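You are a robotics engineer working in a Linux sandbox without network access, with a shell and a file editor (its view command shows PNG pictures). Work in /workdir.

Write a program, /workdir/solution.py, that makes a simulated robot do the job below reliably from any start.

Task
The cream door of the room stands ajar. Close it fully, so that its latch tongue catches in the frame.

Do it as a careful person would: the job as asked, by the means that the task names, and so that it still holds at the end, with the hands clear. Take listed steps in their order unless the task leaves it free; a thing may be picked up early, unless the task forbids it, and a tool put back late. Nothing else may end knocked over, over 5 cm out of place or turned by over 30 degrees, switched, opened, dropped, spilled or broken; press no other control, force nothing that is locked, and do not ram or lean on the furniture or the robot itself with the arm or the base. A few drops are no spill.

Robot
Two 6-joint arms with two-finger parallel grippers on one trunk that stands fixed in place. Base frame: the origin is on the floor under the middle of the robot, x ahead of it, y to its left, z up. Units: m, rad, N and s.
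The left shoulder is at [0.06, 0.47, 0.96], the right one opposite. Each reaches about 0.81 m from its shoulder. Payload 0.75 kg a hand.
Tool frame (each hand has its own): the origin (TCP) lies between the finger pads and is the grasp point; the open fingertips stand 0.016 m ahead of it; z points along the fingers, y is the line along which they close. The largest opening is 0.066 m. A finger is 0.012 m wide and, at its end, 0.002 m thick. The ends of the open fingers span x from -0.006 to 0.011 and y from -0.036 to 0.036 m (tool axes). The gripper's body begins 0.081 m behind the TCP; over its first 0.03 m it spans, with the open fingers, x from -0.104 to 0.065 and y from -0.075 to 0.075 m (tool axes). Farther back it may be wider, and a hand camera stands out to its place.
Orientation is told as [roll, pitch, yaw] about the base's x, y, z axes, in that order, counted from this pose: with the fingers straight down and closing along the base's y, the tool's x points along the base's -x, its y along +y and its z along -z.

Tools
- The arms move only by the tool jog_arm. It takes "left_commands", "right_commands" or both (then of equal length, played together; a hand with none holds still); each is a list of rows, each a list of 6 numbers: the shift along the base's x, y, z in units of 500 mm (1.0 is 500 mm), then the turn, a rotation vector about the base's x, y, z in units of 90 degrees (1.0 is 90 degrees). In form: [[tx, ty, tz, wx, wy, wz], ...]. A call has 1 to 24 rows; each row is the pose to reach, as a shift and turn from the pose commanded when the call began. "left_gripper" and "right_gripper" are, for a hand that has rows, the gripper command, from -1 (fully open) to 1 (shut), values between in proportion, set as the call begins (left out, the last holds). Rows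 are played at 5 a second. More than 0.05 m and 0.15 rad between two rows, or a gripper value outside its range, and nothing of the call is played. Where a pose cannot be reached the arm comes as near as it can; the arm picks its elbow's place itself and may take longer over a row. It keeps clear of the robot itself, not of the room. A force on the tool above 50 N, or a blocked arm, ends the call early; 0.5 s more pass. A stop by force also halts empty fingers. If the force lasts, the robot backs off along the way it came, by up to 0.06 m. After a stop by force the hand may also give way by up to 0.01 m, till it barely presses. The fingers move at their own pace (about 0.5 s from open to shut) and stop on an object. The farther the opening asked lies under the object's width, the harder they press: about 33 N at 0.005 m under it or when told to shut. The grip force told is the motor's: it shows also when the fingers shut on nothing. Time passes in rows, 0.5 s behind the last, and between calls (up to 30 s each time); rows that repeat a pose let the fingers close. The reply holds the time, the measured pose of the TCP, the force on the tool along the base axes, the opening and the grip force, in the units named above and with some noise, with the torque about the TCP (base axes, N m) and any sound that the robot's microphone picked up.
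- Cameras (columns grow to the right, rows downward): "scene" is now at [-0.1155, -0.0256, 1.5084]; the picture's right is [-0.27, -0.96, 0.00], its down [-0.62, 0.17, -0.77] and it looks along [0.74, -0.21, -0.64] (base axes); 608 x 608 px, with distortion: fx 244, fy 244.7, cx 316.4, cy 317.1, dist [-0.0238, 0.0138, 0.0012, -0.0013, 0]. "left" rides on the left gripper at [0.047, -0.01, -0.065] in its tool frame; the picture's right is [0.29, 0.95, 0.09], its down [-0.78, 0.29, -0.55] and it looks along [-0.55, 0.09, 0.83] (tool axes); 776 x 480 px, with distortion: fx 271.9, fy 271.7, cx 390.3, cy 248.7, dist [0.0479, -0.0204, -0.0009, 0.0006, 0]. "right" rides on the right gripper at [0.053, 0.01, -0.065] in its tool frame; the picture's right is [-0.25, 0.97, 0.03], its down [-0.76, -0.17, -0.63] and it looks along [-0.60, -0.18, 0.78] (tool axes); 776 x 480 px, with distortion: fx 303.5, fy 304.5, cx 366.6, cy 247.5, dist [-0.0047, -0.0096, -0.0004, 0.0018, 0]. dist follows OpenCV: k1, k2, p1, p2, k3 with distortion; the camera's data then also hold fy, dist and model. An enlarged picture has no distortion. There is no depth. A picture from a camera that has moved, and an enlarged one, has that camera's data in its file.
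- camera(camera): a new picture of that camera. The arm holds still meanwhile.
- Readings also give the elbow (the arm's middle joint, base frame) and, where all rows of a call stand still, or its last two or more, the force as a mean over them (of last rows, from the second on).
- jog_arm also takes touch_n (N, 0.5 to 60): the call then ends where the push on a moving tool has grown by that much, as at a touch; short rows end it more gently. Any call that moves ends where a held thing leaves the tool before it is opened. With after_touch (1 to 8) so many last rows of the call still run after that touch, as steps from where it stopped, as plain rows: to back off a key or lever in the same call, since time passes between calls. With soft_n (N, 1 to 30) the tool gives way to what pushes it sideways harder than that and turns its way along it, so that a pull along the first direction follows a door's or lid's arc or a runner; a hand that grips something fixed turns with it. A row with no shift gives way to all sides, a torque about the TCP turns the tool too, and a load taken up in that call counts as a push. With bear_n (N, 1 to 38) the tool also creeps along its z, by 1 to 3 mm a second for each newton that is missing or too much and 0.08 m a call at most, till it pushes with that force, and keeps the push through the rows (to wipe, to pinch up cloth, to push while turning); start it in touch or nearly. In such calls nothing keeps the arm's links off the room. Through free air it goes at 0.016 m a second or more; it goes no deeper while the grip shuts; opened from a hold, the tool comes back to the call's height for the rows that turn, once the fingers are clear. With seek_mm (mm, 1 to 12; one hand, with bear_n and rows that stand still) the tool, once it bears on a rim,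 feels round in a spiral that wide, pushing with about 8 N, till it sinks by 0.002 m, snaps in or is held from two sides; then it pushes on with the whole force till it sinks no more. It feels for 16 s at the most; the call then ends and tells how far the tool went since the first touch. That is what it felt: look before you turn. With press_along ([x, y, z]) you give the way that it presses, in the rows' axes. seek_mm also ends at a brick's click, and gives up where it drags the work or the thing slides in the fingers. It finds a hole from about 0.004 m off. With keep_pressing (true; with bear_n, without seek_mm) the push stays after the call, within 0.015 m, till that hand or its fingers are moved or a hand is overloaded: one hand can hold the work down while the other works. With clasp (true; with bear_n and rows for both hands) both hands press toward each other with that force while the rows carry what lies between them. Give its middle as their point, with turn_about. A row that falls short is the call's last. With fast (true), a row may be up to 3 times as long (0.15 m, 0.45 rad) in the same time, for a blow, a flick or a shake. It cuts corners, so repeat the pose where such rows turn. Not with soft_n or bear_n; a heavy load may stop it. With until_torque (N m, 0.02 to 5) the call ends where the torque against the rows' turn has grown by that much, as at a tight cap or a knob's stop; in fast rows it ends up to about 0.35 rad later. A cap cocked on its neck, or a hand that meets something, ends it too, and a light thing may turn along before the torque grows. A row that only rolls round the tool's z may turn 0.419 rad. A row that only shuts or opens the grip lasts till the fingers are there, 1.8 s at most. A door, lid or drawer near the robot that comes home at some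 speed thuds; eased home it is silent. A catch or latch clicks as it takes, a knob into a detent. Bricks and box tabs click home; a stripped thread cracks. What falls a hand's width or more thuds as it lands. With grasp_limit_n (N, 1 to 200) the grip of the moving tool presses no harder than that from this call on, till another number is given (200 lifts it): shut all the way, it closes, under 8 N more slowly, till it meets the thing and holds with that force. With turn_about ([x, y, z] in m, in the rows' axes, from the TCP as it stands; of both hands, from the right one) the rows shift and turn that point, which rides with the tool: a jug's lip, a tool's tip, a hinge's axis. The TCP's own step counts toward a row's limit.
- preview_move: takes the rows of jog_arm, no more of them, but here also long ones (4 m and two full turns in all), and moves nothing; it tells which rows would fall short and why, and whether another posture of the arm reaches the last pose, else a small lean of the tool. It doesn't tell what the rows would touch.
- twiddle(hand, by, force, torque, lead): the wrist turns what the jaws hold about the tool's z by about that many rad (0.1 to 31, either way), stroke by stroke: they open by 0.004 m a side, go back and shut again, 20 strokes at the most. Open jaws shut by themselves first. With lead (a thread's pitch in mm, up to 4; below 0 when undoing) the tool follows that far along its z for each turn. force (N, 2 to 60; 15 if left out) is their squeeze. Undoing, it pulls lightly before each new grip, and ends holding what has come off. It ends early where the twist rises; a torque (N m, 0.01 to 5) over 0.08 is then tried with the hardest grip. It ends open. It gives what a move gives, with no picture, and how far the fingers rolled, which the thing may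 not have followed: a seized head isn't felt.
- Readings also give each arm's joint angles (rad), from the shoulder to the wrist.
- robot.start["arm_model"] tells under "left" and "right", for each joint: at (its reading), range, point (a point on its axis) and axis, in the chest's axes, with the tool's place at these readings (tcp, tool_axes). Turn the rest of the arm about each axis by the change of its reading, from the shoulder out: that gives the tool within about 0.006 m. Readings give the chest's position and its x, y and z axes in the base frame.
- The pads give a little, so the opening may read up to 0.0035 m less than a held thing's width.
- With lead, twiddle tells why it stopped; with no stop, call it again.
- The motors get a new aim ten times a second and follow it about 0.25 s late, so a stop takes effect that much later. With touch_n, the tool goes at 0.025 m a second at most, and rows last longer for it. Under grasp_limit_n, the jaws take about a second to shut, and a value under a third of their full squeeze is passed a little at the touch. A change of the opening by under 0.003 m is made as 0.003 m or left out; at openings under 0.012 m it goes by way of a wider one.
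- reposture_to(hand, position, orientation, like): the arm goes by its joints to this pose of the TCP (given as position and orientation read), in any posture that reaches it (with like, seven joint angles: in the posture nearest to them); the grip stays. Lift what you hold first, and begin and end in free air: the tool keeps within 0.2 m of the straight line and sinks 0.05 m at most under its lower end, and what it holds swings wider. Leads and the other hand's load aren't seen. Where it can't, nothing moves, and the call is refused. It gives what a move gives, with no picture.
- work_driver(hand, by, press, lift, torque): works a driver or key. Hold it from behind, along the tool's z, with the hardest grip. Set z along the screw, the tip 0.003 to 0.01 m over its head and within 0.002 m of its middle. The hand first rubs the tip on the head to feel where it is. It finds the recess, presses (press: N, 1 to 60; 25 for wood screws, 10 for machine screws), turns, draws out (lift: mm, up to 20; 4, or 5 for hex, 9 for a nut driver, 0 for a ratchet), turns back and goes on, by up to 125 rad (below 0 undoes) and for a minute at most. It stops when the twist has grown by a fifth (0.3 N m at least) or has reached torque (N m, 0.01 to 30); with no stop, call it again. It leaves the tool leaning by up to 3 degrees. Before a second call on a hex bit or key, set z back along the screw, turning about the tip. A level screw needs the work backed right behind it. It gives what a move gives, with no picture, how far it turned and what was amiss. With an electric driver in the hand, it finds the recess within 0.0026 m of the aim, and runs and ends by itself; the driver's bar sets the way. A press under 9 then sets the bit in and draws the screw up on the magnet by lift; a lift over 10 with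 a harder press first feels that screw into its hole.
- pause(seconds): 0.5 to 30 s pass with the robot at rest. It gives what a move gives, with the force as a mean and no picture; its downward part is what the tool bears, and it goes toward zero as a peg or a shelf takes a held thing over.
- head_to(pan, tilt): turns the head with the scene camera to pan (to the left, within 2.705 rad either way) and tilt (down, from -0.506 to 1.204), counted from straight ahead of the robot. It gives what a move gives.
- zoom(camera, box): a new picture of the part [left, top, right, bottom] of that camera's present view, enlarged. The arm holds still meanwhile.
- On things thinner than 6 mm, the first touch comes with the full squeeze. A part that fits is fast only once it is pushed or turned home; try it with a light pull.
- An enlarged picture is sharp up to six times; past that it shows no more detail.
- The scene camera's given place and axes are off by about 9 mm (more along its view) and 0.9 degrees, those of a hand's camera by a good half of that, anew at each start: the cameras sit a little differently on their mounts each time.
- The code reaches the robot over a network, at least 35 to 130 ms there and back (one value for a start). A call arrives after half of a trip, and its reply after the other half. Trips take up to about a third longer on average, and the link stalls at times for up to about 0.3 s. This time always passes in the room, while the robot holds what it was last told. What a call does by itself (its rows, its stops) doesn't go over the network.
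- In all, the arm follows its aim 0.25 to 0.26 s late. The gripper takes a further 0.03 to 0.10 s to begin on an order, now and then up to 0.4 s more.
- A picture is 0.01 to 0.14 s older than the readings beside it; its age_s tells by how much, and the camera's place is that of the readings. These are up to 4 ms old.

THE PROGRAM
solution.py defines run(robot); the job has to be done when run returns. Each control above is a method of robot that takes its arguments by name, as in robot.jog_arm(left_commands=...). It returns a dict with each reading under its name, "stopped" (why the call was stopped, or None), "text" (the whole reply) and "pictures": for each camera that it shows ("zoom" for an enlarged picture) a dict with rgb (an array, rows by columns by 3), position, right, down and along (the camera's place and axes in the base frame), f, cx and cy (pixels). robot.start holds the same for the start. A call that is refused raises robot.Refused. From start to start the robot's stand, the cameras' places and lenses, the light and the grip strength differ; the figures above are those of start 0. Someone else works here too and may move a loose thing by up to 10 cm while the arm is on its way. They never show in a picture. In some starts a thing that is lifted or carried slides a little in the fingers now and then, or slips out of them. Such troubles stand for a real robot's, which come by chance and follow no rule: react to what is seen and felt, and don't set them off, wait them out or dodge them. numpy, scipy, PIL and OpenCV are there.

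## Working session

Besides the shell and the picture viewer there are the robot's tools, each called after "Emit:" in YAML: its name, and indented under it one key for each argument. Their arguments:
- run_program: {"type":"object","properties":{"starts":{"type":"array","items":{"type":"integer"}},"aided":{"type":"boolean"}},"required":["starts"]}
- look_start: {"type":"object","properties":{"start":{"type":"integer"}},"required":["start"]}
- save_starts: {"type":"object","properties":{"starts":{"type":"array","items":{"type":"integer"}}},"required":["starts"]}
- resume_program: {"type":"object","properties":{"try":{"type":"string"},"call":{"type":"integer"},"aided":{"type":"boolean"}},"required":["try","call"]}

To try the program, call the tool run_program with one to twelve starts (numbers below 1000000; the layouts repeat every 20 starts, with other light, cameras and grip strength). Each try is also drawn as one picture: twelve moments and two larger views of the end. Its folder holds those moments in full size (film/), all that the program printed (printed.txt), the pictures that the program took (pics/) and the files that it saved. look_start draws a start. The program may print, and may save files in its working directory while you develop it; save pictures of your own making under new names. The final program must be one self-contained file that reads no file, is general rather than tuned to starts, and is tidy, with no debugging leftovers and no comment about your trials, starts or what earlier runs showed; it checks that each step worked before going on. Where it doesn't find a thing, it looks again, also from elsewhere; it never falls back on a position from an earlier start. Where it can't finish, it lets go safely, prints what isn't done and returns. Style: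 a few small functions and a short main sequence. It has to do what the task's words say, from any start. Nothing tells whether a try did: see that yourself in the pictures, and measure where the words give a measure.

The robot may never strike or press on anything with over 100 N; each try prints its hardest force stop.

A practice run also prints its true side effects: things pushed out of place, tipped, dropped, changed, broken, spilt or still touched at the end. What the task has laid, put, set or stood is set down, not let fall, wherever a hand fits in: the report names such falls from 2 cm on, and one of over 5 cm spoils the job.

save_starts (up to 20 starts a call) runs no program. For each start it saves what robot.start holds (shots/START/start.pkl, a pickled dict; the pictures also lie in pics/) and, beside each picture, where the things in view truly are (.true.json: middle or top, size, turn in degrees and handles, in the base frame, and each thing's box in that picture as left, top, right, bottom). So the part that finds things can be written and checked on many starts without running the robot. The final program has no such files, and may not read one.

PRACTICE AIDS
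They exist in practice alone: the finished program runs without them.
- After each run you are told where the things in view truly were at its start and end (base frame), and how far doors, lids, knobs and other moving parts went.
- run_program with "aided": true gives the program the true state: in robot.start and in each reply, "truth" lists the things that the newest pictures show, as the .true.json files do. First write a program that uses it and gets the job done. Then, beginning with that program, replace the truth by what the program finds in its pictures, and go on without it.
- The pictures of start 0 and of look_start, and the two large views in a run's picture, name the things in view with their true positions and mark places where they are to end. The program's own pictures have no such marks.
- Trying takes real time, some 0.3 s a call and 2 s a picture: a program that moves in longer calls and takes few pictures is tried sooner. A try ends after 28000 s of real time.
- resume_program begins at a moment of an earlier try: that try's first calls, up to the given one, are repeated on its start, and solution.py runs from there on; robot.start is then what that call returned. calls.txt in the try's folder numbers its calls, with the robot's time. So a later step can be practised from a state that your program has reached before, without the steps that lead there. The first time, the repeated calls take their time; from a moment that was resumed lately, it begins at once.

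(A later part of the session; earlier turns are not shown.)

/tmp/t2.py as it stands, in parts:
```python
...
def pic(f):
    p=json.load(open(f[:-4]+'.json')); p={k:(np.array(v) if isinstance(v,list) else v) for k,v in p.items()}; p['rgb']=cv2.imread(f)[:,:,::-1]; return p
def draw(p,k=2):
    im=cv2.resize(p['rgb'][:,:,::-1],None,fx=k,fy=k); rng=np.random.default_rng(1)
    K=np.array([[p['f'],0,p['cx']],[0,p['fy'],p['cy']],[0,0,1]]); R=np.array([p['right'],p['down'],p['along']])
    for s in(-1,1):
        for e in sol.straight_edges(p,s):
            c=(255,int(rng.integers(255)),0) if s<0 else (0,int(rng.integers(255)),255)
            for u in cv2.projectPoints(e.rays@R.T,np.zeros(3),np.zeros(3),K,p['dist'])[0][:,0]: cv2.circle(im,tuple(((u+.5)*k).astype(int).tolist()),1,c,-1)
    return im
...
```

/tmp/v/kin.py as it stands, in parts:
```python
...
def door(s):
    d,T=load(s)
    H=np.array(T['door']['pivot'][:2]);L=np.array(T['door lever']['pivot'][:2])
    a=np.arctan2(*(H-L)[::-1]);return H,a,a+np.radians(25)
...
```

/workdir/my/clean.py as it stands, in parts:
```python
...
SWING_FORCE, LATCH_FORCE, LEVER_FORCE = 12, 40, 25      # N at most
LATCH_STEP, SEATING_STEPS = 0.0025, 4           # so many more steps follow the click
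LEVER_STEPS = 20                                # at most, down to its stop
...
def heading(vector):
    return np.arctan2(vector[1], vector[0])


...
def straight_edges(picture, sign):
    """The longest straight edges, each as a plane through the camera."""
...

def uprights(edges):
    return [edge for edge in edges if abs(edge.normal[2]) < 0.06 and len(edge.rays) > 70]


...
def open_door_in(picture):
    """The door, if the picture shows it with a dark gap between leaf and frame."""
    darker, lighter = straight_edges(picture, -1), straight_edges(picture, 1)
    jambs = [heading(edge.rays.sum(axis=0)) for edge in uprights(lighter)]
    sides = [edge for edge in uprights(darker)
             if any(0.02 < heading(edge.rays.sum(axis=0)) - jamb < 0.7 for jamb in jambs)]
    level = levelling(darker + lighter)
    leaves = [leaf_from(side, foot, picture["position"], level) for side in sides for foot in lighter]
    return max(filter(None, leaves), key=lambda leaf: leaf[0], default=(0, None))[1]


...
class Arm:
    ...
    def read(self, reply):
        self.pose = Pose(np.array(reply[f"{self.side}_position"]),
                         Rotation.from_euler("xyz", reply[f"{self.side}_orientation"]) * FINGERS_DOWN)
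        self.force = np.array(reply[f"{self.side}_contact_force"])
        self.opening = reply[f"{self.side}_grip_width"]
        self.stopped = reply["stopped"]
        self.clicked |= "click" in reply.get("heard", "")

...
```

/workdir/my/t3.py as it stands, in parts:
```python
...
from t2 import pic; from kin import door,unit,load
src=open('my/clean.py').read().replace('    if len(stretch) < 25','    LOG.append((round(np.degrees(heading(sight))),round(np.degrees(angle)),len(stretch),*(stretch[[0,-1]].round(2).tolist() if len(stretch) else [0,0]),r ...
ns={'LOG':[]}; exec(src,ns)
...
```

Emit:
run_program:
  starts: [205,30,32,19,217,218,223,227,230,225]
  aided: true

```text
start 205: the program ran to its end; ended at 128 s after 90 calls; force stops 0; side effects: none; picture: runs/019_start205/film.png
truly, at the start (base frame, m): door middle [0.707, 0.111, 0.994], turned to 25.0 degrees (shut 0.0, open 100.0); door lever middle [0.439, 0.002, 1.015], turned to -0.0 degrees (shut 0.0, open 40.0)
truly, at the end (base frame, m): door middle [0.812, -0.022, 0.994], turned to -0.0 degrees (shut 0.0, open 100.0)
truly, parts that move: door turns from 0 (shut) to 100 (open) degrees: 25 at the start, -0 to 25 on the way, -0 at the end; door lever turns from 0 (shut) to 40 (open) degrees: -0 at the start, -0 to 34.2 on the way, -0 at the end
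pivot [0.705, -0.0, 0.006] door 1.5
held aim [0.648, 0.061, 0.006] at [0.647, 0.059, 0.005] F [11, 3, 0] 0.0156 door 1.5 lever -0.0 False 
down aim [0.659, 0.059, -0.08] at [0.658, 0.057, -0.033] F [13, 2, 16] 0.0148 door 1.5 lever 33.4 False 
in aim [0.658, 0.054, -0.08] at [0.658, 0.057, -0.035] F [3, 5, 16] 0.015 door -0.0 lever 34.1 True 
up aim [0.644, 0.053, 0.005] at [0.646, 0.057, 0.005] F [-7, 4, 0] 0.014 door -0.0 lever -0.0 True 
The door is shut: its latch clicked and no gap shows.

start 30: the program ran to its end; ended at 133 s after 91 calls; force stops 0; side effects: none; picture: runs/019_start30/film.png
truly, at the start (base frame, m): door middle [0.782, 0.118, 1.003], turned to 25.0 degrees (shut 0.0, open 100.0); door lever middle [0.512, 0.017, 1.025], turned to -0.0 degrees (shut 0.0, open 40.0)
truly, at the end (base frame, m): door middle [0.883, -0.018, 1.003], turned to -0.0 degrees (shut 0.0, open 100.0)
truly, parts that move: door turns from 0 (shut) to 100 (open) degrees: 25 at the start, -0 to 25 on the way, -0 at the end; door lever turns from 0 (shut) to 40 (open) degrees: -0 at the start, -0 to 36.3 on the way, -0 at the end
pivot [0.73, -0.002, 0.021] door 1.5
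held aim [0.674, 0.057, 0.021] at [0.671, 0.058, 0.004] F [17, 1, -1] 0.0143 door 1.5 lever -0.0 False 
down aim [0.684, 0.056, -0.072] at [0.679, 0.057, -0.025] F [-5, -3, 16] 0.0155 door 1.7 lever 35.9 False 
in aim [0.684, 0.047, -0.072] at [0.679, 0.057, -0.026] F [19, 8, 21] 0.0155 door -0.0 lever 36.2 True 
up aim [0.669, 0.046, 0.004] at [0.669, 0.056, 0.004] F [-27, 11, -1] 0.0127 door -0.0 lever 0.1 True 
The door is shut: its latch clicked and no gap shows.

start 32: the program ran to its end; ended at 119 s after 74 calls; force stops 0; side effects: none; picture: runs/019_start32/film.png
truly, at the start (base frame, m): door middle [0.59, -0.152, 0.996], turned to 25.0 degrees (shut 0.0, open 100.0); door lever middle [0.31, -0.222, 1.018], turned to -0.0 degrees (shut 0.0, open 40.0)
truly, at the end (base frame, m): door middle [0.675, -0.299, 0.996], turned to -0.0 degrees (shut 0.0, open 100.0)
truly, parts that move: door turns from 0 (shut) to 100 (open) degrees: 25 at the start, -0 to 25 on the way, -0 at the end; door lever turns from 0 (shut) to 40 (open) degrees: -0 at the start, -0 to 15.4 on the way, -0 at the end
pivot [0.711, -0.008, -0.014] door 1.5
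held aim [0.653, 0.056, -0.014] at [0.651, 0.056, -0.01] F [2, 0, 6] 0.0185 door 1.4 lever 4.7 False 
down aim [0.656, 0.056, -0.041] at [0.654, 0.054, -0.022] F [-3, 0, 26] 0.0163 door 1.4 lever 13.1 False 
in aim [0.664, 0.037, -0.041] at [0.653, 0.049, -0.026] F [3, 26, 18] 0.0152 door -0.0 lever 15.4 True 
up aim [0.659, 0.037, -0.01] at [0.65, 0.048, -0.005] F [2, 22, 8] 0.0148 door -0.0 lever -0.0 True 
The door is shut: its latch clicked and no gap shows.

start 19: the program ran to its end; ended at 126 s after 89 calls; force stops 0; side effects: none; picture: runs/019_start19/film.png
truly, at the start (base frame, m): door middle [0.693, -0.043, 0.999], turned to 25.0 degrees (shut 0.0, open 100.0); door lever middle [0.412, -0.109, 1.021], turned to -0.0 degrees (shut 0.0, open 40.0)
truly, at the end (base frame, m): door middle [0.776, -0.191, 0.999], turned to -0.0 degrees (shut 0.0, open 100.0)
truly, parts that move: door turns from 0 (shut) to 100 (open) degrees: 25 at the start, -0 to 25 on the way, -0 at the end; door lever turns from 0 (shut) to 40 (open) degrees: -0 at the start, -0 to 36.7 on the way, -0 at the end
pivot [0.719, 0.003, 0.001] door 1.5
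held aim [0.659, 0.065, 0.001] at [0.657, 0.063, 0.004] F [3, 1, 0] 0.0145 door 1.5 lever -0.0 False 
down aim [0.666, 0.064, -0.076] at [0.665, 0.063, -0.031] F [-3, 3, 24] 0.0168 door 1.4 lever 34.5 False 
in aim [0.669, 0.058, -0.076] at [0.666, 0.062, -0.033] F [5, 8, 24] 0.0168 door -0.0 lever 36.7 True 
up aim [0.655, 0.058, 0.004] at [0.655, 0.063, 0.004] F [3, 6, -2] 0.0143 door -0.0 lever -0.0 True 
The door is shut: its latch clicked and no gap shows.

start 217: the program ran to its end; ended at 316 s after 231 calls; force stops 0; side effects: none; picture: runs/019_start217/film.png
truly, at the start (base frame, m): door middle [0.686, -0.047, 0.998], turned to 25.0 degrees (shut 0.0, open 100.0); door lever middle [0.406, -0.115, 1.019], turned to -0.0 degrees (shut 0.0, open 40.0)
truly, at the end (base frame, m): door middle [0.771, -0.195, 0.998], turned to 0.0 degrees (shut 0.0, open 100.0)
truly, parts that move: door turns from 0 (shut) to 100 (open) degrees: 25 at the start, 0 to 25 on the way, 0 at the end; door lever turns from 0 (shut) to 40 (open) degrees: -0 at the start, -0 to 40 on the way, -0 at the end
pivot [0.736, -0.007, 0.006] door 1.4
held aim [0.676, 0.054, 0.006] at [0.674, 0.054, -0.002] F [11, 3, 0] 0.0139 door 1.4 lever 3.8 False 
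down aim [0.683, 0.055, -0.065] at [0.683, 0.053, -0.032] F [-10, 1, 26] 0.0124 door 1.4 lever 40.0 False 
in aim [0.686, 0.049, -0.065] at [0.683, 0.052, -0.032] F [6, 9, 23] 0.0124 door -0.0 lever 40.0 True 
up aim [0.676, 0.049, -0.002] at [0.673, 0.052, -0.006] F [0, 4, -2] 0.0122 door -0.0 lever 7.3 True 
Trying again: the latch did not catch.
pivot [0.737, -0.007, 0.006] door -0.0
held aim [0.676, 0.053, 0.006] at [0.675, 0.052, -0.005] F [8, 0, 0] 0.0126 door 0.0 lever 6.1 False 
down aim [0.683, 0.053, -0.059] at [0.682, 0.052, -0.029] F [-5, 4, 26] 0.0124 door -0.0 lever 36.2 False 
in aim [0.697, 0.005, -0.059] at [0.68, 0.048, -0.032] F [-7, 41, 23] 0.0122 door -0.0 lever 37.9 False 
up aim [0.691, 0.005, -0.005] at [0.671, 0.047, -0.006] F [1, 31, 1] 0.0122 door -0.0 lever 8.0 False 
Trying again: the latch did not catch.
pivot [0.737, -0.007, 0.006] door -0.0
held aim [0.676, 0.053, 0.006] at [0.673, 0.052, -0.003] F [11, 2, -1] 0.0122 door 0.0 lever 4.9 False 
down aim [0.683, 0.052, -0.066] at [0.683, 0.051, -0.033] F [-8, 5, 26] 0.0122 door -0.0 lever 40.0 False 
in aim [0.698, 0.007, -0.066] at [0.681, 0.048, -0.034] F [-7, 40, 24] 0.0122 door -0.0 lever 40.0 False 
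up aim [0.691, 0.007, -0.003] at [0.671, 0.047, -0.007] F [-2, 31, 0] 0.0122 door -0.0 lever 7.9 False 
Closing the door is not done: the latch did not catch.

start 218: the program ran to its end; ended at 136 s after 91 calls; force stops 0; side effects: none; picture: runs/019_start218/film.png
truly, at the start (base frame, m): door middle [0.725, 0.103, 0.998], turned to 25.0 degrees (shut 0.0, open 100.0); door lever middle [0.465, -0.024, 1.02], turned to -0.0 degrees (shut 0.0, open 40.0)
truly, at the end (base frame, m): door middle [0.838, -0.024, 0.998], turned to -0.0 degrees (shut 0.0, open 100.0)
truly, parts that move: door turns from 0 (shut) to 100 (open) degrees: 25 at the start, -0 to 25 on the way, -0 at the end; door lever turns from 0 (shut) to 40 (open) degrees: -0 at the start, -0 to 37.7 on the way, -0 at the end
pivot [0.711, -0.022, -0.018] door 2.1
held aim [0.653, 0.042, -0.018] at [0.651, 0.041, -0.009] F [4, 0, 9] 0.0163 door 2.0 lever 3.6 False 
down aim [0.663, 0.046, -0.094] at [0.663, 0.04, -0.049] F [5, 1, 22] 0.0133 door 1.5 lever 35.6 False 
in aim [0.665, 0.041, -0.094] at [0.665, 0.04, -0.053] F [10, 6, 20] 0.013 door -0.0 lever 37.7 True 
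up aim [0.652, 0.04, -0.009] at [0.648, 0.039, -0.005] F [0, 0, 5] 0.0133 door 0.1 lever -0.0 True 
The door is shut: its latch clicked and no gap shows.

start 223: the program ran to its end; ended at 132 s after 94 calls; force stops 0; side effects: none; picture: runs/019_start223/film.png
truly, at the start (base frame, m): door middle [0.756, 0.119, 1.004], turned to 25.0 degrees (shut 0.0, open 100.0); door lever middle [0.491, 0.005, 1.025], turned to -0.0 degrees (shut 0.0, open 40.0)
truly, at the end (base frame, m): door middle [0.864, -0.013, 1.004], turned to -0.0 degrees (shut 0.0, open 100.0)
truly, parts that move: door turns from 0 (shut) to 100 (open) degrees: 25 at the start, -0 to 25 on the way, -0 at the end; door lever turns from 0 (shut) to 40 (open) degrees: -0 at the start, -0 to 40 on the way, -0 at the end
pivot [0.713, -0.011, 0.002] door 1.5
held aim [0.658, 0.051, 0.002] at [0.656, 0.051, 0.002] F [-30, 0, 0] 0.0158 door 1.5 lever -0.0 False 
down aim [0.674, 0.053, -0.088] at [0.671, 0.05, -0.041] F [-14, -1, 19] 0.0151 door 1.3 lever 40.0 False 
in aim [0.677, 0.043, -0.088] at [0.67, 0.051, -0.041] F [10, 7, 21] 0.0155 door -0.0 lever 40.0 True 
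up aim [0.66, 0.043, 0.002] at [0.655, 0.049, 0.002] F [19, 5, 6] 0.0151 door -0.0 lever -0.0 True 
The door is shut: its latch clicked and no gap shows.

start 227: the program ran to its end; ended at 127 s after 93 calls; force stops 0; side effects: none; picture: runs/019_start227/film.png
truly, at the start (base frame, m): door middle [0.716, 0.137, 1.005], turned to 25.0 degrees (shut 0.0, open 100.0); door lever middle [0.451, 0.021, 1.026], turned to -0.0 degrees (shut 0.0, open 40.0)
truly, at the end (base frame, m): door middle [0.824, 0.007, 1.005], turned to 0.0 degrees (shut 0.0, open 100.0)
truly, parts that move: door turns from 0 (shut) to 100 (open) degrees: 25 at the start, -0 to 25 on the way, 0 at the end; door lever turns from 0 (shut) to 40 (open) degrees: -0 at the start, -0 to 40 on the way, -0 at the end
pivot [0.722, -0.014, 0.013] door 2.8
held aim [0.665, 0.045, 0.013] at [0.662, 0.045, 0.006] F [13, 2, -2] 0.0103 door 2.8 lever 2.8 False 
down aim [0.676, 0.043, -0.075] at [0.674, 0.042, -0.027] F [-3, -3, 12] 0.0136 door 3.0 lever 40.0 False 
in aim [0.675, 0.036, -0.075] at [0.673, 0.042, -0.028] F [16, 5, 15] 0.0139 door -0.0 lever 40.0 True 
up aim [0.661, 0.035, 0.006] at [0.66, 0.043, 0.004] F [4, 7, 0] 0.0097 door -0.0 lever 4.7 True 
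The door is shut: its latch clicked and no gap shows.

start 230: the program ran to its end; ended at 131 s after 91 calls; force stops 0; side effects: none; picture: runs/019_start230/film.png
truly, at the start (base frame, m): door middle [0.782, 0.118, 1.003], turned to 25.0 degrees (shut 0.0, open 100.0); door lever middle [0.512, 0.017, 1.025], turned to -0.0 degrees (shut 0.0, open 40.0)
truly, at the end (base frame, m): door middle [0.883, -0.018, 1.003], turned to 0.0 degrees (shut 0.0, open 100.0)
truly, parts that move: door turns from 0 (shut) to 100 (open) degrees: 25 at the start, -0 to 25 on the way, 0 at the end; door lever turns from 0 (shut) to 40 (open) degrees: -0 at the start, -0 to 40 on the way, -0 at the end
pivot [0.725, -0.002, 0.017] door 1.2
held aim [0.669, 0.058, 0.017] at [0.667, 0.058, 0.002] F [19, 1, 0] 0.0135 door 1.2 lever 2.5 False 
down aim [0.683, 0.058, -0.079] at [0.678, 0.057, -0.03] F [-10, -5, 14] 0.0151 door 1.2 lever 40.0 False 
in aim [0.683, 0.047, -0.079] at [0.678, 0.056, -0.031] F [18, 6, 20] 0.0153 door -0.0 lever 40.0 True 
up aim [0.668, 0.047, 0.002] at [0.666, 0.056, 0.001] F [-19, 9, 1] 0.0132 door -0.0 lever 2.8 True 
The door is shut: its latch clicked and no gap shows.

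start 225: the program ran to its end; ended at 122 s after 84 calls; force stops 0; side effects: none; picture: runs/019_start225/film.png
truly, at the start (base frame, m): door middle [0.707, 0.111, 0.994], turned to 25.0 degrees (shut 0.0, open 100.0); door lever middle [0.439, 0.002, 1.015], turned to -0.0 degrees (shut 0.0, open 40.0)
truly, at the end (base frame, m): door middle [0.812, -0.022, 0.994], turned to -0.0 degrees (shut 0.0, open 100.0)
truly, parts that move: door turns from 0 (shut) to 100 (open) degrees: 25 at the start, -0 to 25 on the way, -0 at the end; door lever turns from 0 (shut) to 40 (open) degrees: -0 at the start, -0 to 31.2 on the way, -0 at the end
pivot [0.729, 0.001, 0.016] door 1.5
held aim [0.669, 0.06, 0.016] at [0.667, 0.06, 0.006] F [16, 3, -1] 0.0138 door 1.5 lever -0.0 False 
down aim [0.672, 0.06, -0.066] at [0.673, 0.058, -0.02] F [9, 3, 16] 0.0154 door 1.5 lever 30.0 False 
in aim [0.674, 0.05, -0.066] at [0.673, 0.058, -0.021] F [12, 10, 17] 0.0156 door -0.0 lever 31.2 True 
up aim [0.666, 0.05, 0.006] at [0.665, 0.058, 0.006] F [-3, 10, -1] 0.0129 door -0.0 lever 0.3 True 
The door is shut: its latch clicked and no gap shows.
```

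View /workdir/runs/017_start214/film.png

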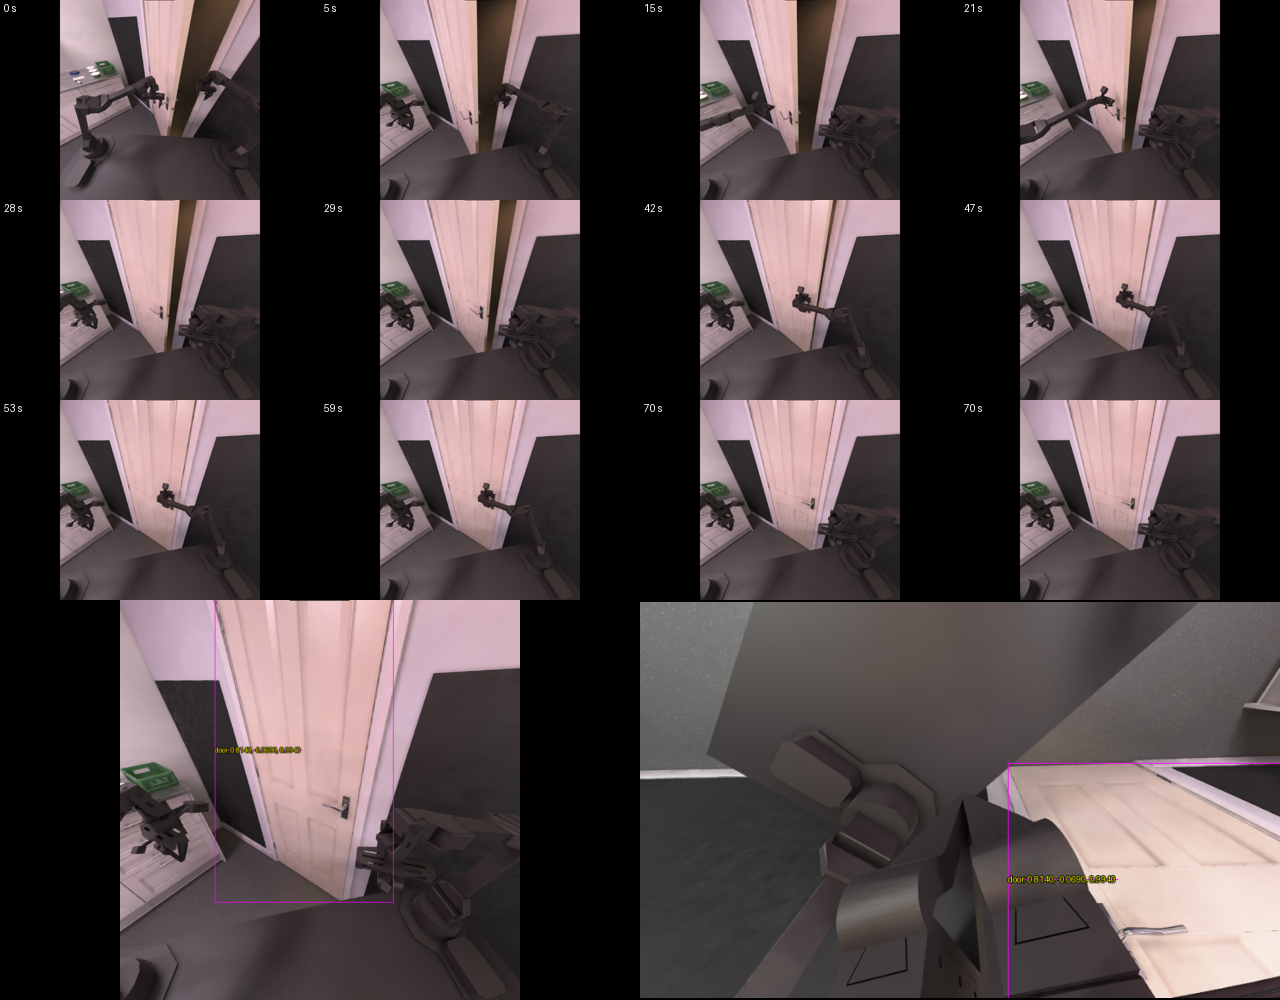

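```bash
cd /workdir && cat > my/t8.py <<'EOF'
from t2 import *; from kin import door
f=sorted(glob.glob('runs/019_start217/pics/*scene.png')); H,a,w=door(17)
for g in f:
    d=sol.open_door_in(pic(g)); print(g[-13:-10], d and ((d.hinge-H).round(3), round(np.degrees(w-d.angle),1)),end='; ')
    if d: last=g
p=pic(last)
for s in (-1,1): print(s,[(len(u.rays),round(np.degrees(sol.heading(u.rays.sum(0))),1)) for u in sol.uprights(sol.straight_edges(p,s))])
cv2.imwrite('my/a.png',draw(p)[:1000,200:1200])
EOF
python3 my/t8.py
```

```text
000 (array([-0.002, -0.02 ]), np.float64(25.8)); 003 (array([ 0.001, -0.023]), np.float64(25.9)); 012 (array([-0.003, -0.022]), np.float64(19.8)); 031 None; 032 None; 041 None; 059 None; 070 None; 087 None; 095 (array([0.066, 0.039]), np.float64(0.3)); 113 None; 114 None; 122 None; 137 None; 158 None; 171 None; 193 None; 194 None; 202 None; 218 None; 237 None; 252 None; -1 [(383, np.float64(-42.1)), (251, np.float64(-50.7)), (239, np.float64(19.4)), (145, np.float64(3.9)), (116, np.float64(22.7)), (76, np.float64(-32.4))]
1 [(303, np.float64(6.7)), (88, np.float64(-37.5)), (77, np.float64(3.1))]
```

View /workdir/my/a.png

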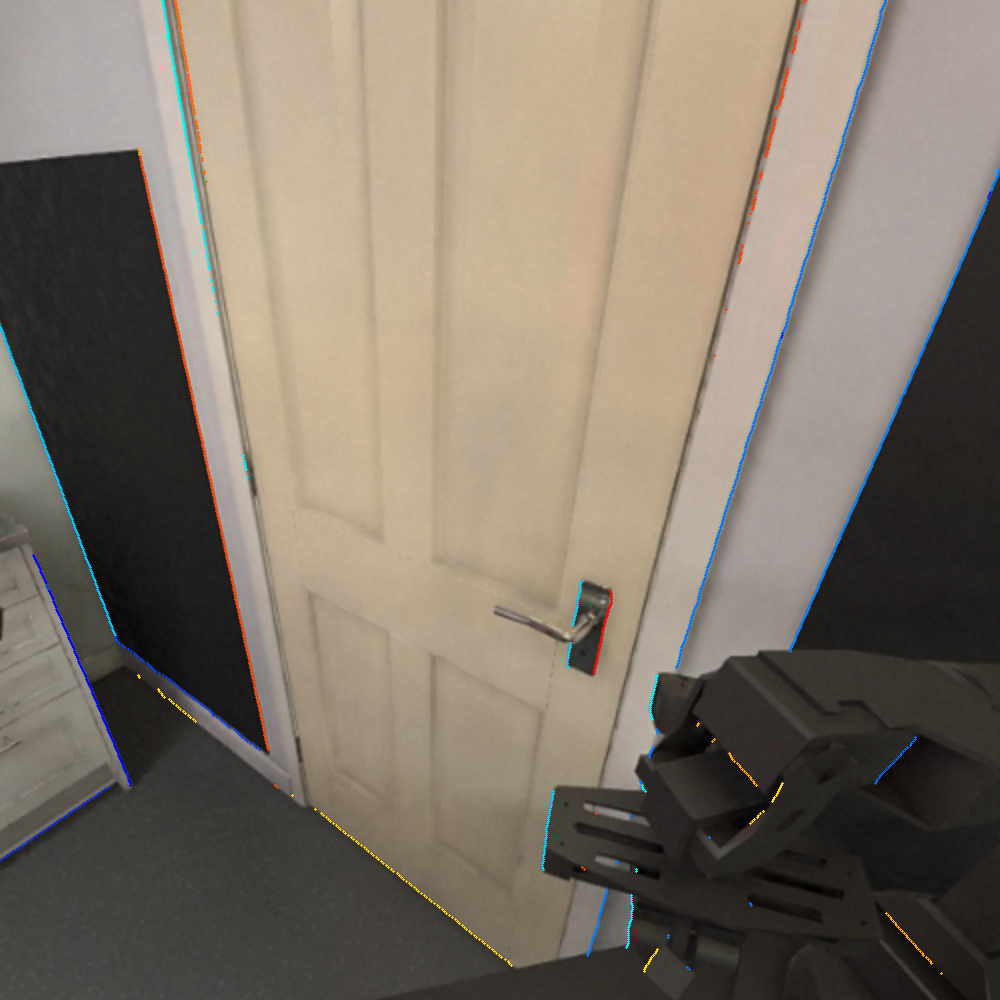

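```bash
cd /workdir && cat > my/t9.py <<'EOF'
from t2 import *; from kin import door
from multiprocessing import Pool
def one(g):
    n=int(g.split('/')[1].split('start')[-1]); H,a,w=door(n%20); L=[]
    f=sol.leaf_from
    def spy(side,*k):
        r=f(side,*k)
        if r: L.append((r[0],len(side.rays)))
        return r
    sol.leaf_from=spy; d=sol.open_door_in(pic(g)); sol.leaf_from=f
    return g,d and (max(L)[1],round(float(np.linalg.norm(d.hinge-H)),3),round(float(np.degrees(w-d.angle)),1))
if __name__=='__main__':
    F=glob.glob('shots/*/pics/000_scene.png')
    for r in glob.glob('runs/01[4-9]_*')+glob.glob('runs/02*'):
        f=sorted(glob.glob(r+'/pics/*scene.png')); F+=f[1:3]*('018' not in r)+f[-1:]
    R=Pool(4).map(one,F)
    R=sorted([(v,g) for g,v in R if v]); print(len(F),len(R))
    for x in R[:8]: print(x)
    print(sorted([(v[1],g) for v,g in R])[-5:])
EOF
OMP_NUM_THREADS=1 python3 my/t9.py
```

```text
194 150
((318, 0.035, 2.0), 'runs/018_start205/pics/156_scene.png')
((328, 0.013, 24.9), 'shots/72/pics/000_scene.png')
((351, 0.023, 24.5), 'shots/37/pics/000_scene.png')
((355, 0.016, 25.7), 'shots/28/pics/000_scene.png')
((368, 0.012, 26.1), 'shots/12/pics/000_scene.png')
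((368, 0.018, 25.7), 'shots/51/pics/000_scene.png')
((370, 0.024, 25.8), 'shots/7/pics/000_scene.png')
((373, 0.004, 25.2), 'shots/52/pics/000_scene.png')
[(0.028, 'shots/44/pics/000_scene.png'), (0.029, 'runs/019_start227/pics/003_scene.png'), (0.031, 'shots/13/pics/000_scene.png'), (0.032, 'shots/23/pics/000_scene.png'), (0.035, 'runs/018_start205/pics/156_scene.png')]
```

```bash
cd /workdir && python3 - <<'EOF'
s=open('my/clean.py').read()
def rep(a,b):
    global s
    assert s.count(a)==1,a
    s=s.replace(a,b)
rep('''def uprights(edges):
    return [edge for edge in edges if abs(edge.normal[2]) < 0.06 and len(edge.rays) > 70]''','''def uprights(edges, pixels=70):
    return [edge for edge in edges if abs(edge.normal[2]) < 0.06 and len(edge.rays) > pixels]''')
rep('for edge in uprights(darker)\n','for edge in uprights(darker, pixels=200)\n')
rep('0.0025, 4 ','0.0025, 6 ')
open('my/clean.py','w').write(s)
EOF
OMP_NUM_THREADS=1 python3 my/t9.py | head -1; cp my/clean.py solution.py; sed -n '1,35p;232,470p' solution.py
```

```text
194 150
"""Close the door that stands ajar so that its latch catches.

The leaf opens toward the robot and swings shut from left to right, so the left
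fingertips start it and the right fingertips press it home. A latch too stiff for
that is drawn back by the door's lever. The head camera locates the leaf from its
free edge against the dark doorway and from its foot on the floor.
"""
from collections import namedtuple

import cv2
import numpy as np
from scipy.spatial.transform import Rotation

LEAF_WIDTH, LEAF_THICKNESS, FLOOR_GAP = 0.783, 0.042, 0.01
PLATE_SIZE, PIVOT_RISE = (0.04, 0.15), 0.025    # the lever's back plate; the pivot over its middle
LEVER_GRIP, LEVER_GAP = 0.06, 0.045             # the fingertips from the pivot and from the leaf
PUSH_RADIUS = LEAF_WIDTH - 0.08                 # from the hinge
PUSH_HEIGHT = {"left": 1.135, "right": 1.17}    # keeps the hand well above a door lever
SWING_FORCE, LATCH_FORCE, LEVER_FORCE = 12, 40, 25      # N at most
LATCH_STEP, SEATING_STEPS = 0.0025, 6           # so many more steps follow the click
LEVER_STEPS = 20                                # at most, down to its stop
MOST_LAG = 0.045                                # of the hand behind its aim while it pushes
SIDEWAYS_GIVE = 0.00005                         # m a step for each N along the leaf

SHOULDER = {"left": np.array([0.06, 0.47, 0.96]), "right": np.array([0.06, -0.47, 0.96])}
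WRIST_TO_TCP, TCP_TO_TIP = 0.2, 0.016
WRIST_REACH, WRIST_BEND = 0.585, 2.05           # a little inside the joints' limits
FINGERS_DOWN = Rotation.from_matrix(np.diag([-1.0, 1.0, -1.0]))
OPEN, SHUT = -1, 1
HEAD_VIEWS = ((-0.2, 0.6), (0.0, 0.75), (-0.45, 0.7), (-0.2, 0.45))

Edge = namedtuple("Edge", "normal rays")
Pose = namedtuple("Pose", "position turn")
Door = namedtuple("Door", "hinge angle")    # angle: from the free edge to the hinge, grows as it shuts

    offset = LEVER_GRIP * unit(door.angle) + (LEVER_GAP + standoff) * outward(door.angle)
    pose = square_to(door, pivot + np.append(offset, 0))
    if not pose:
        raise Unfinished("the lever is out of reach")
    return Pose(pose.position, pose.turn * Rotation.from_euler("z", -np.pi / 2))


# ---------------------------------------------------------------- moving

class Arm:
    """One arm, with the pose that it was last sent to (aim) and its last readings."""

    def __init__(self, robot, side):
        self.robot, self.side, self.grip, self.clicked = robot, side, SHUT, False
        self.read(robot.start)
        self.aim = self.pose

    def read(self, reply):
        self.pose = Pose(np.array(reply[f"{self.side}_position"]),
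                         Rotation.from_euler("xyz", reply[f"{self.side}_orientation"]) * FINGERS_DOWN)
        self.force = np.array(reply[f"{self.side}_contact_force"])
        self.opening = reply[f"{self.side}_grip_width"]
        self.stopped = reply["stopped"]
        self.clicked |= "click" in reply.get("heard", "")

    def play(self, poses, **options):
        """One call through these poses."""
        rows = [np.append((pose.position - self.aim.position) / 0.5,
                          (pose.turn * self.aim.turn.inv()).as_rotvec() / (np.pi / 2)).tolist()
                for pose in poses]
        reply = self.robot.jog_arm(**{f"{self.side}_commands": rows, f"{self.side}_gripper": self.grip}, **options)
        self.read(reply)
        self.aim = self.pose if self.stopped or "out of reach" in reply["text"] else poses[-1]

    def move(self, waypoints, step=0.02):
        """Go through the waypoints, a step a row, and check that the hand arrives."""
        poses = []
        for start, end in zip([self.aim, *waypoints], waypoints):
            shift, turn = end.position - start.position, (end.turn * start.turn.inv()).as_rotvec()
            count = int(max(np.linalg.norm(shift) / step, np.linalg.norm(turn) / 0.12)) + 1
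            poses += [Pose(start.position + part * shift, Rotation.from_rotvec(part * turn) * start.turn)
                      for part in np.arange(1, count + 1) / count]
        for first in range(0, len(poses), 24):
            batch = poses[first:first + 24]
            self.play(batch)
            if self.stopped or np.linalg.norm(self.pose.position - batch[-1].position) > 0.05:
                raise Unfinished(f"the {self.side} hand did not arrive ({self.stopped or 'it fell short'})")

    def strained(self, direction, force):
        """Whether the hand is pushed this way with more than the force, or far off its aim."""
        return self.force @ direction > force or (self.pose.position - self.aim.position) @ direction > MOST_LAG

    def settle(self):
        """Count further moves from where the hand has come to rest."""
        self.aim = Pose(self.pose.position, self.aim.turn)

    def relax(self):
        """Take the push off whatever the hand touches."""
        self.move([Pose(self.pose.position, self.aim.turn)])

    def nudge(self, pose, along):
        """A small step to the pose that gives way to any load along this direction."""
        self.play([shifted(pose, SIDEWAYS_GIVE * (self.force[:2] @ along) * along)])

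    def press(self, direction, force, turn):
        """Creep along the direction, pushing with this force at most, while taking up the turn."""
        start = self.aim
        change = (turn * start.turn.inv()).as_rotvec()
        poses = [Pose(start.position, Rotation.from_rotvec(part * change) * start.turn)
                 for part in np.linspace(0.1, 1, 10)]
        self.play(poses, bear_n=force, press_along=[*direction.tolist(), 0])
        self.settle()

    def set_grip(self, grip):
        self.grip = grip
        self.play([self.aim] * 5)


def retried(step, *arguments):
    """Do the step, with up to two more goes if it fails."""
    for _ in range(2):
        try:
            return step(*arguments)
        except Unfinished as reason:
            print(f"Trying again: {reason}.")
    return step(*arguments)


def leave_sweep(right, door):
    """Bring the right hand out of the gap and round the free edge to the room's side."""
    shoulder = SHOULDER["right"][:2]
    edge = door.hinge - LEAF_WIDTH * unit(door.angle) - LEAF_THICKNESS * outward(door.angle) - shoulder
    radius = np.clip(np.linalg.norm(edge) - 0.16, 0.11, 0.22)
    bearing = (heading(right.pose.position[:2] - shoulder) + heading(edge)) / 2
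    arc = zip(np.linspace(bearing, 1.2, 4), np.linspace(0, -0.5, 4))
    right.move([tucked("right", radius, *stage) for stage in arc] + [REST["right"]], step=0.015)


def swing_over(left, door):
    """Push the leaf toward the right arm, as far as the left one reaches."""
    arc = [left_pose(Door(door.hinge, door.angle + swing), 0) for swing in np.arange(0, 0.22, 0.01)]
    arc = [pose for pose in arc if reachable("left", pose)]
    if arc:
        before = left_pose(door, 0.1)
        try:
            left.move([before])
            left.move(arc, step=0.008)
        finally:
            left.move([before, REST["left"]])


def hand_over(robot, left, door):
    """Swing the leaf till it is seen within the right arm's reach; returns where it stands."""
    for _ in range(3):
        retried(swing_over, left, door)
        door = find(robot, "the half-closed door", open_door_in)
        if right_pose(door, 0.05):
            return door
    raise Unfinished("the door stays out of the right arm's reach")


def touched_door(right, hinge):
    """The door as the right fingertips feel it."""
    return Door(hinge, heading(hinge - right.pose.position[:2]) + TCP_TO_TIP / PUSH_RADIUS)


def swing_to_frame(right, hinge):
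    """Follow the leaf round its hinge with a light push till it stops giving way."""
    for _ in range(15):
        start, door = right.pose.position, touched_door(right, hinge)
        pose = right_pose(door, 0) or right.aim
        right.press(-outward(door.angle + 0.03), SWING_FORCE, pose.turn)
        if right.clicked or right.stopped or np.linalg.norm(right.pose.position - start) < 0.01:
            return


def press_latch(right, door):
    """Push on in small steps till the leaf is seated past the latch's click or the push gets hard."""
    along, out, seating = unit(door.angle), outward(door.angle), SEATING_STEPS
    for _ in range(60):
        if not seating or right.strained([*out, 0], LATCH_FORCE):
            return
        seating -= right.clicked
        right.nudge(shifted(right.aim, LATCH_STEP * (-out - 0.25 * along)), along)
        if right.stopped:
            return


def push_home(right, door):
    """Push the leaf shut with the right fingertips and take them away; returns where it was last felt."""
    before = right_pose(door, 0.05)
    approach = Pose(shifted(before, -0.12 * unit(door.angle)).position, pointing(-0.3, 0.6))
    try:
        right.move([approach, before])
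        swing_to_frame(right, door.hinge)
        press_latch(right, touched_door(right, door.hinge))
        door = touched_door(right, door.hinge)
        right.move([shifted(right.aim, 0.08 * outward(door.angle + 0.15))], step=0.015)
    finally:
        right.move([approach, REST["right"]])
    right.settle()
    return door


def step_lever(right, door, way):
    """Carry the held lever a step down (+1) or up (-1)."""
    shift = way * np.append(-0.0007 * unit(door.angle), -0.0045)
    roll = Rotation.from_rotvec(way * np.append(0.05 * outward(door.angle), 0))
    right.nudge(Pose(right.aim.position + shift, roll * right.aim.turn), unit(door.angle))


def ease_home(right, door):
    """Press the held lever down, bring the leaf home and let the lever up again."""
    right.relax()
    steps = 0
    while steps < LEVER_STEPS and not right.strained([0, 0, 1], LEVER_FORCE):
        step_lever(right, door, 1)
        steps += 1
    press_latch(right, door)
    for _ in range(steps):
        step_lever(right, door, -1)


def shut_by_lever(robot, right, door):
    """Take hold of the lever, shut the leaf with the latch drawn back, and let go."""
    right.move([OUT_OF_VIEW])
    pivot = find(robot, "the lever", lambda picture: lever_in(picture, door))
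    before = lever_pose(door, pivot, 0.08)
    try:
        right.move([REST["right"], before])
        right.set_grip(OPEN)
        for depth in (0.04, 0.08):
            right.settle()
            right.move([shifted(before, -depth * outward(door.angle))], step=0.008)
        right.set_grip(SHUT)
        if right.opening > 0.004:
            ease_home(right, door)
    finally:
        right.relax()
        right.set_grip(OPEN)
        right.move([before, REST["right"]])
        right.set_grip(SHUT)


def latch(robot, right, door):
    """Bring the leaf home; it counts as latched when the latch has clicked and no gap shows."""
    at_frame = push_home(right, door)
    if not right.clicked:
        shut_by_lever(robot, right, at_frame)
    if not right.clicked or open_door_in(look(robot)):
        right.clicked = False
        raise Unfinished("the latch did not catch")


def close_door(robot):
    left, right = Arm(robot, "left"), Arm(robot, "right")
    retried(left.move, [REST["left"]])
    door = find(robot, "the open door", open_door_in)
    retried(leave_sweep, right, door)
    door = hand_over(robot, left, door)
    retried(latch, robot, right, door)


def run(robot):
    try:
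        close_door(robot)
        print("The door is shut: its latch clicked and no gap shows.")
    except (Unfinished, robot.Refused) as reason:
        print(f"Closing the door is not done: {reason}.")
```

Emit:
run_program:
  starts: [205,217,300,301,302,303,304,305,306,307,308,309]

```text
start 205: the program ran to its end; ended at 149 s after 111 calls; force stops 0; side effects: none; picture: runs/020_start205/film.png
truly, at the start (base frame, m): door middle [0.707, 0.111, 0.994], turned to 25.0 degrees (shut 0.0, open 100.0); door lever middle [0.439, 0.002, 1.015], turned to -0.0 degrees (shut 0.0, open 40.0)
truly, at the end (base frame, m): door middle [0.812, -0.022, 0.994], turned to -0.0 degrees (shut 0.0, open 100.0)
truly, parts that move: door turns from 0 (shut) to 100 (open) degrees: 25 at the start, -0 to 25 on the way, -0 at the end; door lever turns from 0 (shut) to 40 (open) degrees: -0 at the start, -0 to 37.8 on the way, -0 at the end
The door is shut: its latch clicked and no gap shows.

start 217: the program ran to its end; ended at 70 s after 36 calls; force stops 0; side effects: none; picture: runs/020_start217/film.png
truly, at the start (base frame, m): door middle [0.686, -0.047, 0.998], turned to 25.0 degrees (shut 0.0, open 100.0); door lever middle [0.406, -0.115, 1.019], turned to -0.0 degrees (shut 0.0, open 40.0)
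truly, at the end (base frame, m): door middle [0.771, -0.195, 0.998], turned to -0.0 degrees (shut 0.0, open 100.0)
truly, parts that move: door turns from 0 (shut) to 100 (open) degrees: 25 at the start, -0 to 25 on the way, -0 at the end; door lever turns from 0 (shut) to 40 (open) degrees: -0 at the start, -0 to -0 on the way, -0 at the end
The door is shut: its latch clicked and no gap shows.

start 300: the program ran to its end; ended at 68 s after 39 calls; force stops 0; side effects: none; picture: runs/020_start300/film.png
truly, at the start (base frame, m): door middle [0.705, 0.033, 1.0], turned to 25.0 degrees (shut 0.0, open 100.0); door lever middle [0.431, -0.058, 1.022], turned to -0.0 degrees (shut 0.0, open 40.0)
truly, at the end (base frame, m): door middle [0.801, -0.107, 1.0], turned to -0.0 degrees (shut 0.0, open 100.0)
truly, parts that move: door turns from 0 (shut) to 100 (open) degrees: 25 at the start, -0 to 25 on the way, -0 at the end; door lever turns from 0 (shut) to 40 (open) degrees: -0 at the start, -0 to -0 on the way, -0 at the end
The door is shut: its latch clicked and no gap shows.

start 301: the program ran to its end; ended at 216 s after 150 calls; force stops 0; side effects: none; picture: runs/020_start301/film.png
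truly, at the start (base frame, m): door middle [0.693, 0.0, 1.004], turned to 25.0 degrees (shut 0.0, open 100.0); door lever middle [0.417, -0.084, 1.025], turned to -0.0 degrees (shut 0.0, open 40.0)
truly, at the end (base frame, m): door middle [0.786, -0.143, 1.004], turned to -0.0 degrees (shut 0.0, open 100.0)
truly, parts that move: door turns from 0 (shut) to 100 (open) degrees: 25 at the start, 0 to 25 on the way, -0 at the end; door lever turns from 0 (shut) to 40 (open) degrees: -0 at the start, -0 to 40 on the way, -0 at the end
Trying again: the latch did not catch.
The door is shut: its latch clicked and no gap shows.

start 302: the program ran to its end; ended at 68 s after 34 calls; force stops 0; side effects: none; picture: runs/020_start302/film.png
truly, at the start (base frame, m): door middle [0.656, 0.012, 1.006], turned to 25.0 degrees (shut 0.0, open 100.0); door lever middle [0.383, -0.079, 1.027], turned to -0.0 degrees (shut 0.0, open 40.0)
truly, at the end (base frame, m): door middle [0.753, -0.128, 1.006], turned to -0.0 degrees (shut 0.0, open 100.0)
truly, parts that move: door turns from 0 (shut) to 100 (open) degrees: 25 at the start, -0 to 25 on the way, -0 at the end; door lever turns from 0 (shut) to 40 (open) degrees: -0 at the start, -0 to -0 on the way, -0 at the end
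The door is shut: its latch clicked and no gap shows.

start 303: the program ran to its end; ended at 72 s after 36 calls; force stops 0; side effects: none; picture: runs/020_start303/film.png
truly, at the start (base frame, m): door middle [0.756, 0.119, 1.004], turned to 25.0 degrees (shut 0.0, open 100.0); door lever middle [0.491, 0.005, 1.025], turned to -0.0 degrees (shut 0.0, open 40.0)
truly, at the end (base frame, m): door middle [0.864, -0.013, 1.004], turned to -0.0 degrees (shut 0.0, open 100.0)
truly, parts that move: door turns from 0 (shut) to 100 (open) degrees: 25 at the start, 0 to 25 on the way, -0 at the end; door lever turns from 0 (shut) to 40 (open) degrees: -0 at the start, -0 to 39.3 on the way, -0 at the end
The door is shut: its latch clicked and no gap shows.

start 304: the program ran to its end; ended at 69 s after 36 calls; force stops 0; side effects: none; picture: runs/020_start304/film.png
truly, at the start (base frame, m): door middle [0.687, -0.011, 1.005], turned to 25.0 degrees (shut 0.0, open 100.0); door lever middle [0.409, -0.091, 1.027], turned to -0.0 degrees (shut 0.0, open 40.0)
truly, at the end (base frame, m): door middle [0.777, -0.155, 1.005], turned to -0.0 degrees (shut 0.0, open 100.0)
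truly, parts that move: door turns from 0 (shut) to 100 (open) degrees: 25 at the start, -0 to 25 on the way, -0 at the end; door lever turns from 0 (shut) to 40 (open) degrees: -0 at the start, -0 to -0 on the way, -0 at the end
The door is shut: its latch clicked and no gap shows.

start 305: the program ran to its end; ended at 69 s after 36 calls; force stops 0; side effects: none; picture: runs/020_start305/film.png
truly, at the start (base frame, m): door middle [0.707, 0.112, 0.994], turned to 25.0 degrees (shut 0.0, open 100.0); door lever middle [0.439, 0.002, 1.015], turned to -0.0 degrees (shut 0.0, open 40.0)
truly, at the end (base frame, m): door middle [0.812, -0.022, 0.994], turned to -0.0 degrees (shut 0.0, open 100.0)
truly, parts that move: door turns from 0 (shut) to 100 (open) degrees: 25 at the start, -0 to 25 on the way, -0 at the end; door lever turns from 0 (shut) to 40 (open) degrees: -0 at the start, -0 to -0 on the way, -0 at the end
The door is shut: its latch clicked and no gap shows.

start 306: the program ran to its end; ended at 67 s after 35 calls; force stops 0; side effects: none; picture: runs/020_start306/film.png
truly, at the start (base frame, m): door middle [0.706, 0.107, 1.0], turned to 25.0 degrees (shut 0.0, open 100.0); door lever middle [0.438, -0.002, 1.022], turned to -0.0 degrees (shut 0.0, open 40.0)
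truly, at the end (base frame, m): door middle [0.81, -0.027, 1.0], turned to -0.0 degrees (shut 0.0, open 100.0)
truly, parts that move: door turns from 0 (shut) to 100 (open) degrees: 25 at the start, -0 to 25 on the way, -0 at the end; door lever turns from 0 (shut) to 40 (open) degrees: -0 at the start, -0 to -0 on the way, -0 at the end
The door is shut: its latch clicked and no gap shows.

start 307: the program ran to its end; ended at 144 s after 111 calls; force stops 0; side effects: none; picture: runs/020_start307/film.png
truly, at the start (base frame, m): door middle [0.716, 0.137, 1.005], turned to 25.0 degrees (shut 0.0, open 100.0); door lever middle [0.451, 0.021, 1.026], turned to -0.0 degrees (shut 0.0, open 40.0)
truly, at the end (base frame, m): door middle [0.824, 0.007, 1.005], turned to 0.0 degrees (shut 0.0, open 100.0)
truly, parts that move: door turns from 0 (shut) to 100 (open) degrees: 25 at the start, -0 to 25 on the way, 0 at the end; door lever turns from 0 (shut) to 40 (open) degrees: -0 at the start, -0 to 40 on the way, -0 at the end
The door is shut: its latch clicked and no gap shows.

start 308: the program ran to its end; ended at 73 s after 41 calls; force stops 0; side effects: none; picture: runs/020_start308/film.png
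truly, at the start (base frame, m): door middle [0.701, 0.112, 1.006], turned to 25.0 degrees (shut 0.0, open 100.0); door lever middle [0.438, -0.006, 1.028], turned to -0.0 degrees (shut 0.0, open 40.0)
truly, at the end (base frame, m): door middle [0.811, -0.018, 1.006], turned to -0.0 degrees (shut 0.0, open 100.0)
truly, parts that move: door turns from 0 (shut) to 100 (open) degrees: 25 at the start, -0 to 25 on the way, -0 at the end; door lever turns from 0 (shut) to 40 (open) degrees: -0 at the start, -0 to -0 on the way, -0 at the end
The door is shut: its latch clicked and no gap shows.

start 309: the program ran to its end; ended at 68 s after 36 calls; force stops 0; side effects: none; picture: runs/020_start309/film.png
truly, at the start (base frame, m): door middle [0.713, -0.036, 1.005], turned to 25.0 degrees (shut 0.0, open 100.0); door lever middle [0.433, -0.104, 1.027], turned to -0.0 degrees (shut 0.0, open 40.0)
truly, at the end (base frame, m): door middle [0.797, -0.184, 1.005], turned to -0.0 degrees (shut 0.0, open 100.0)
truly, parts that move: door turns from 0 (shut) to 100 (open) degrees: 25 at the start, -0 to 25 on the way, -0 at the end; door lever turns from 0 (shut) to 40 (open) degrees: -0 at the start, -0 to -0 on the way, -0 at the end
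The door is shut: its latch clicked and no gap shows.
```

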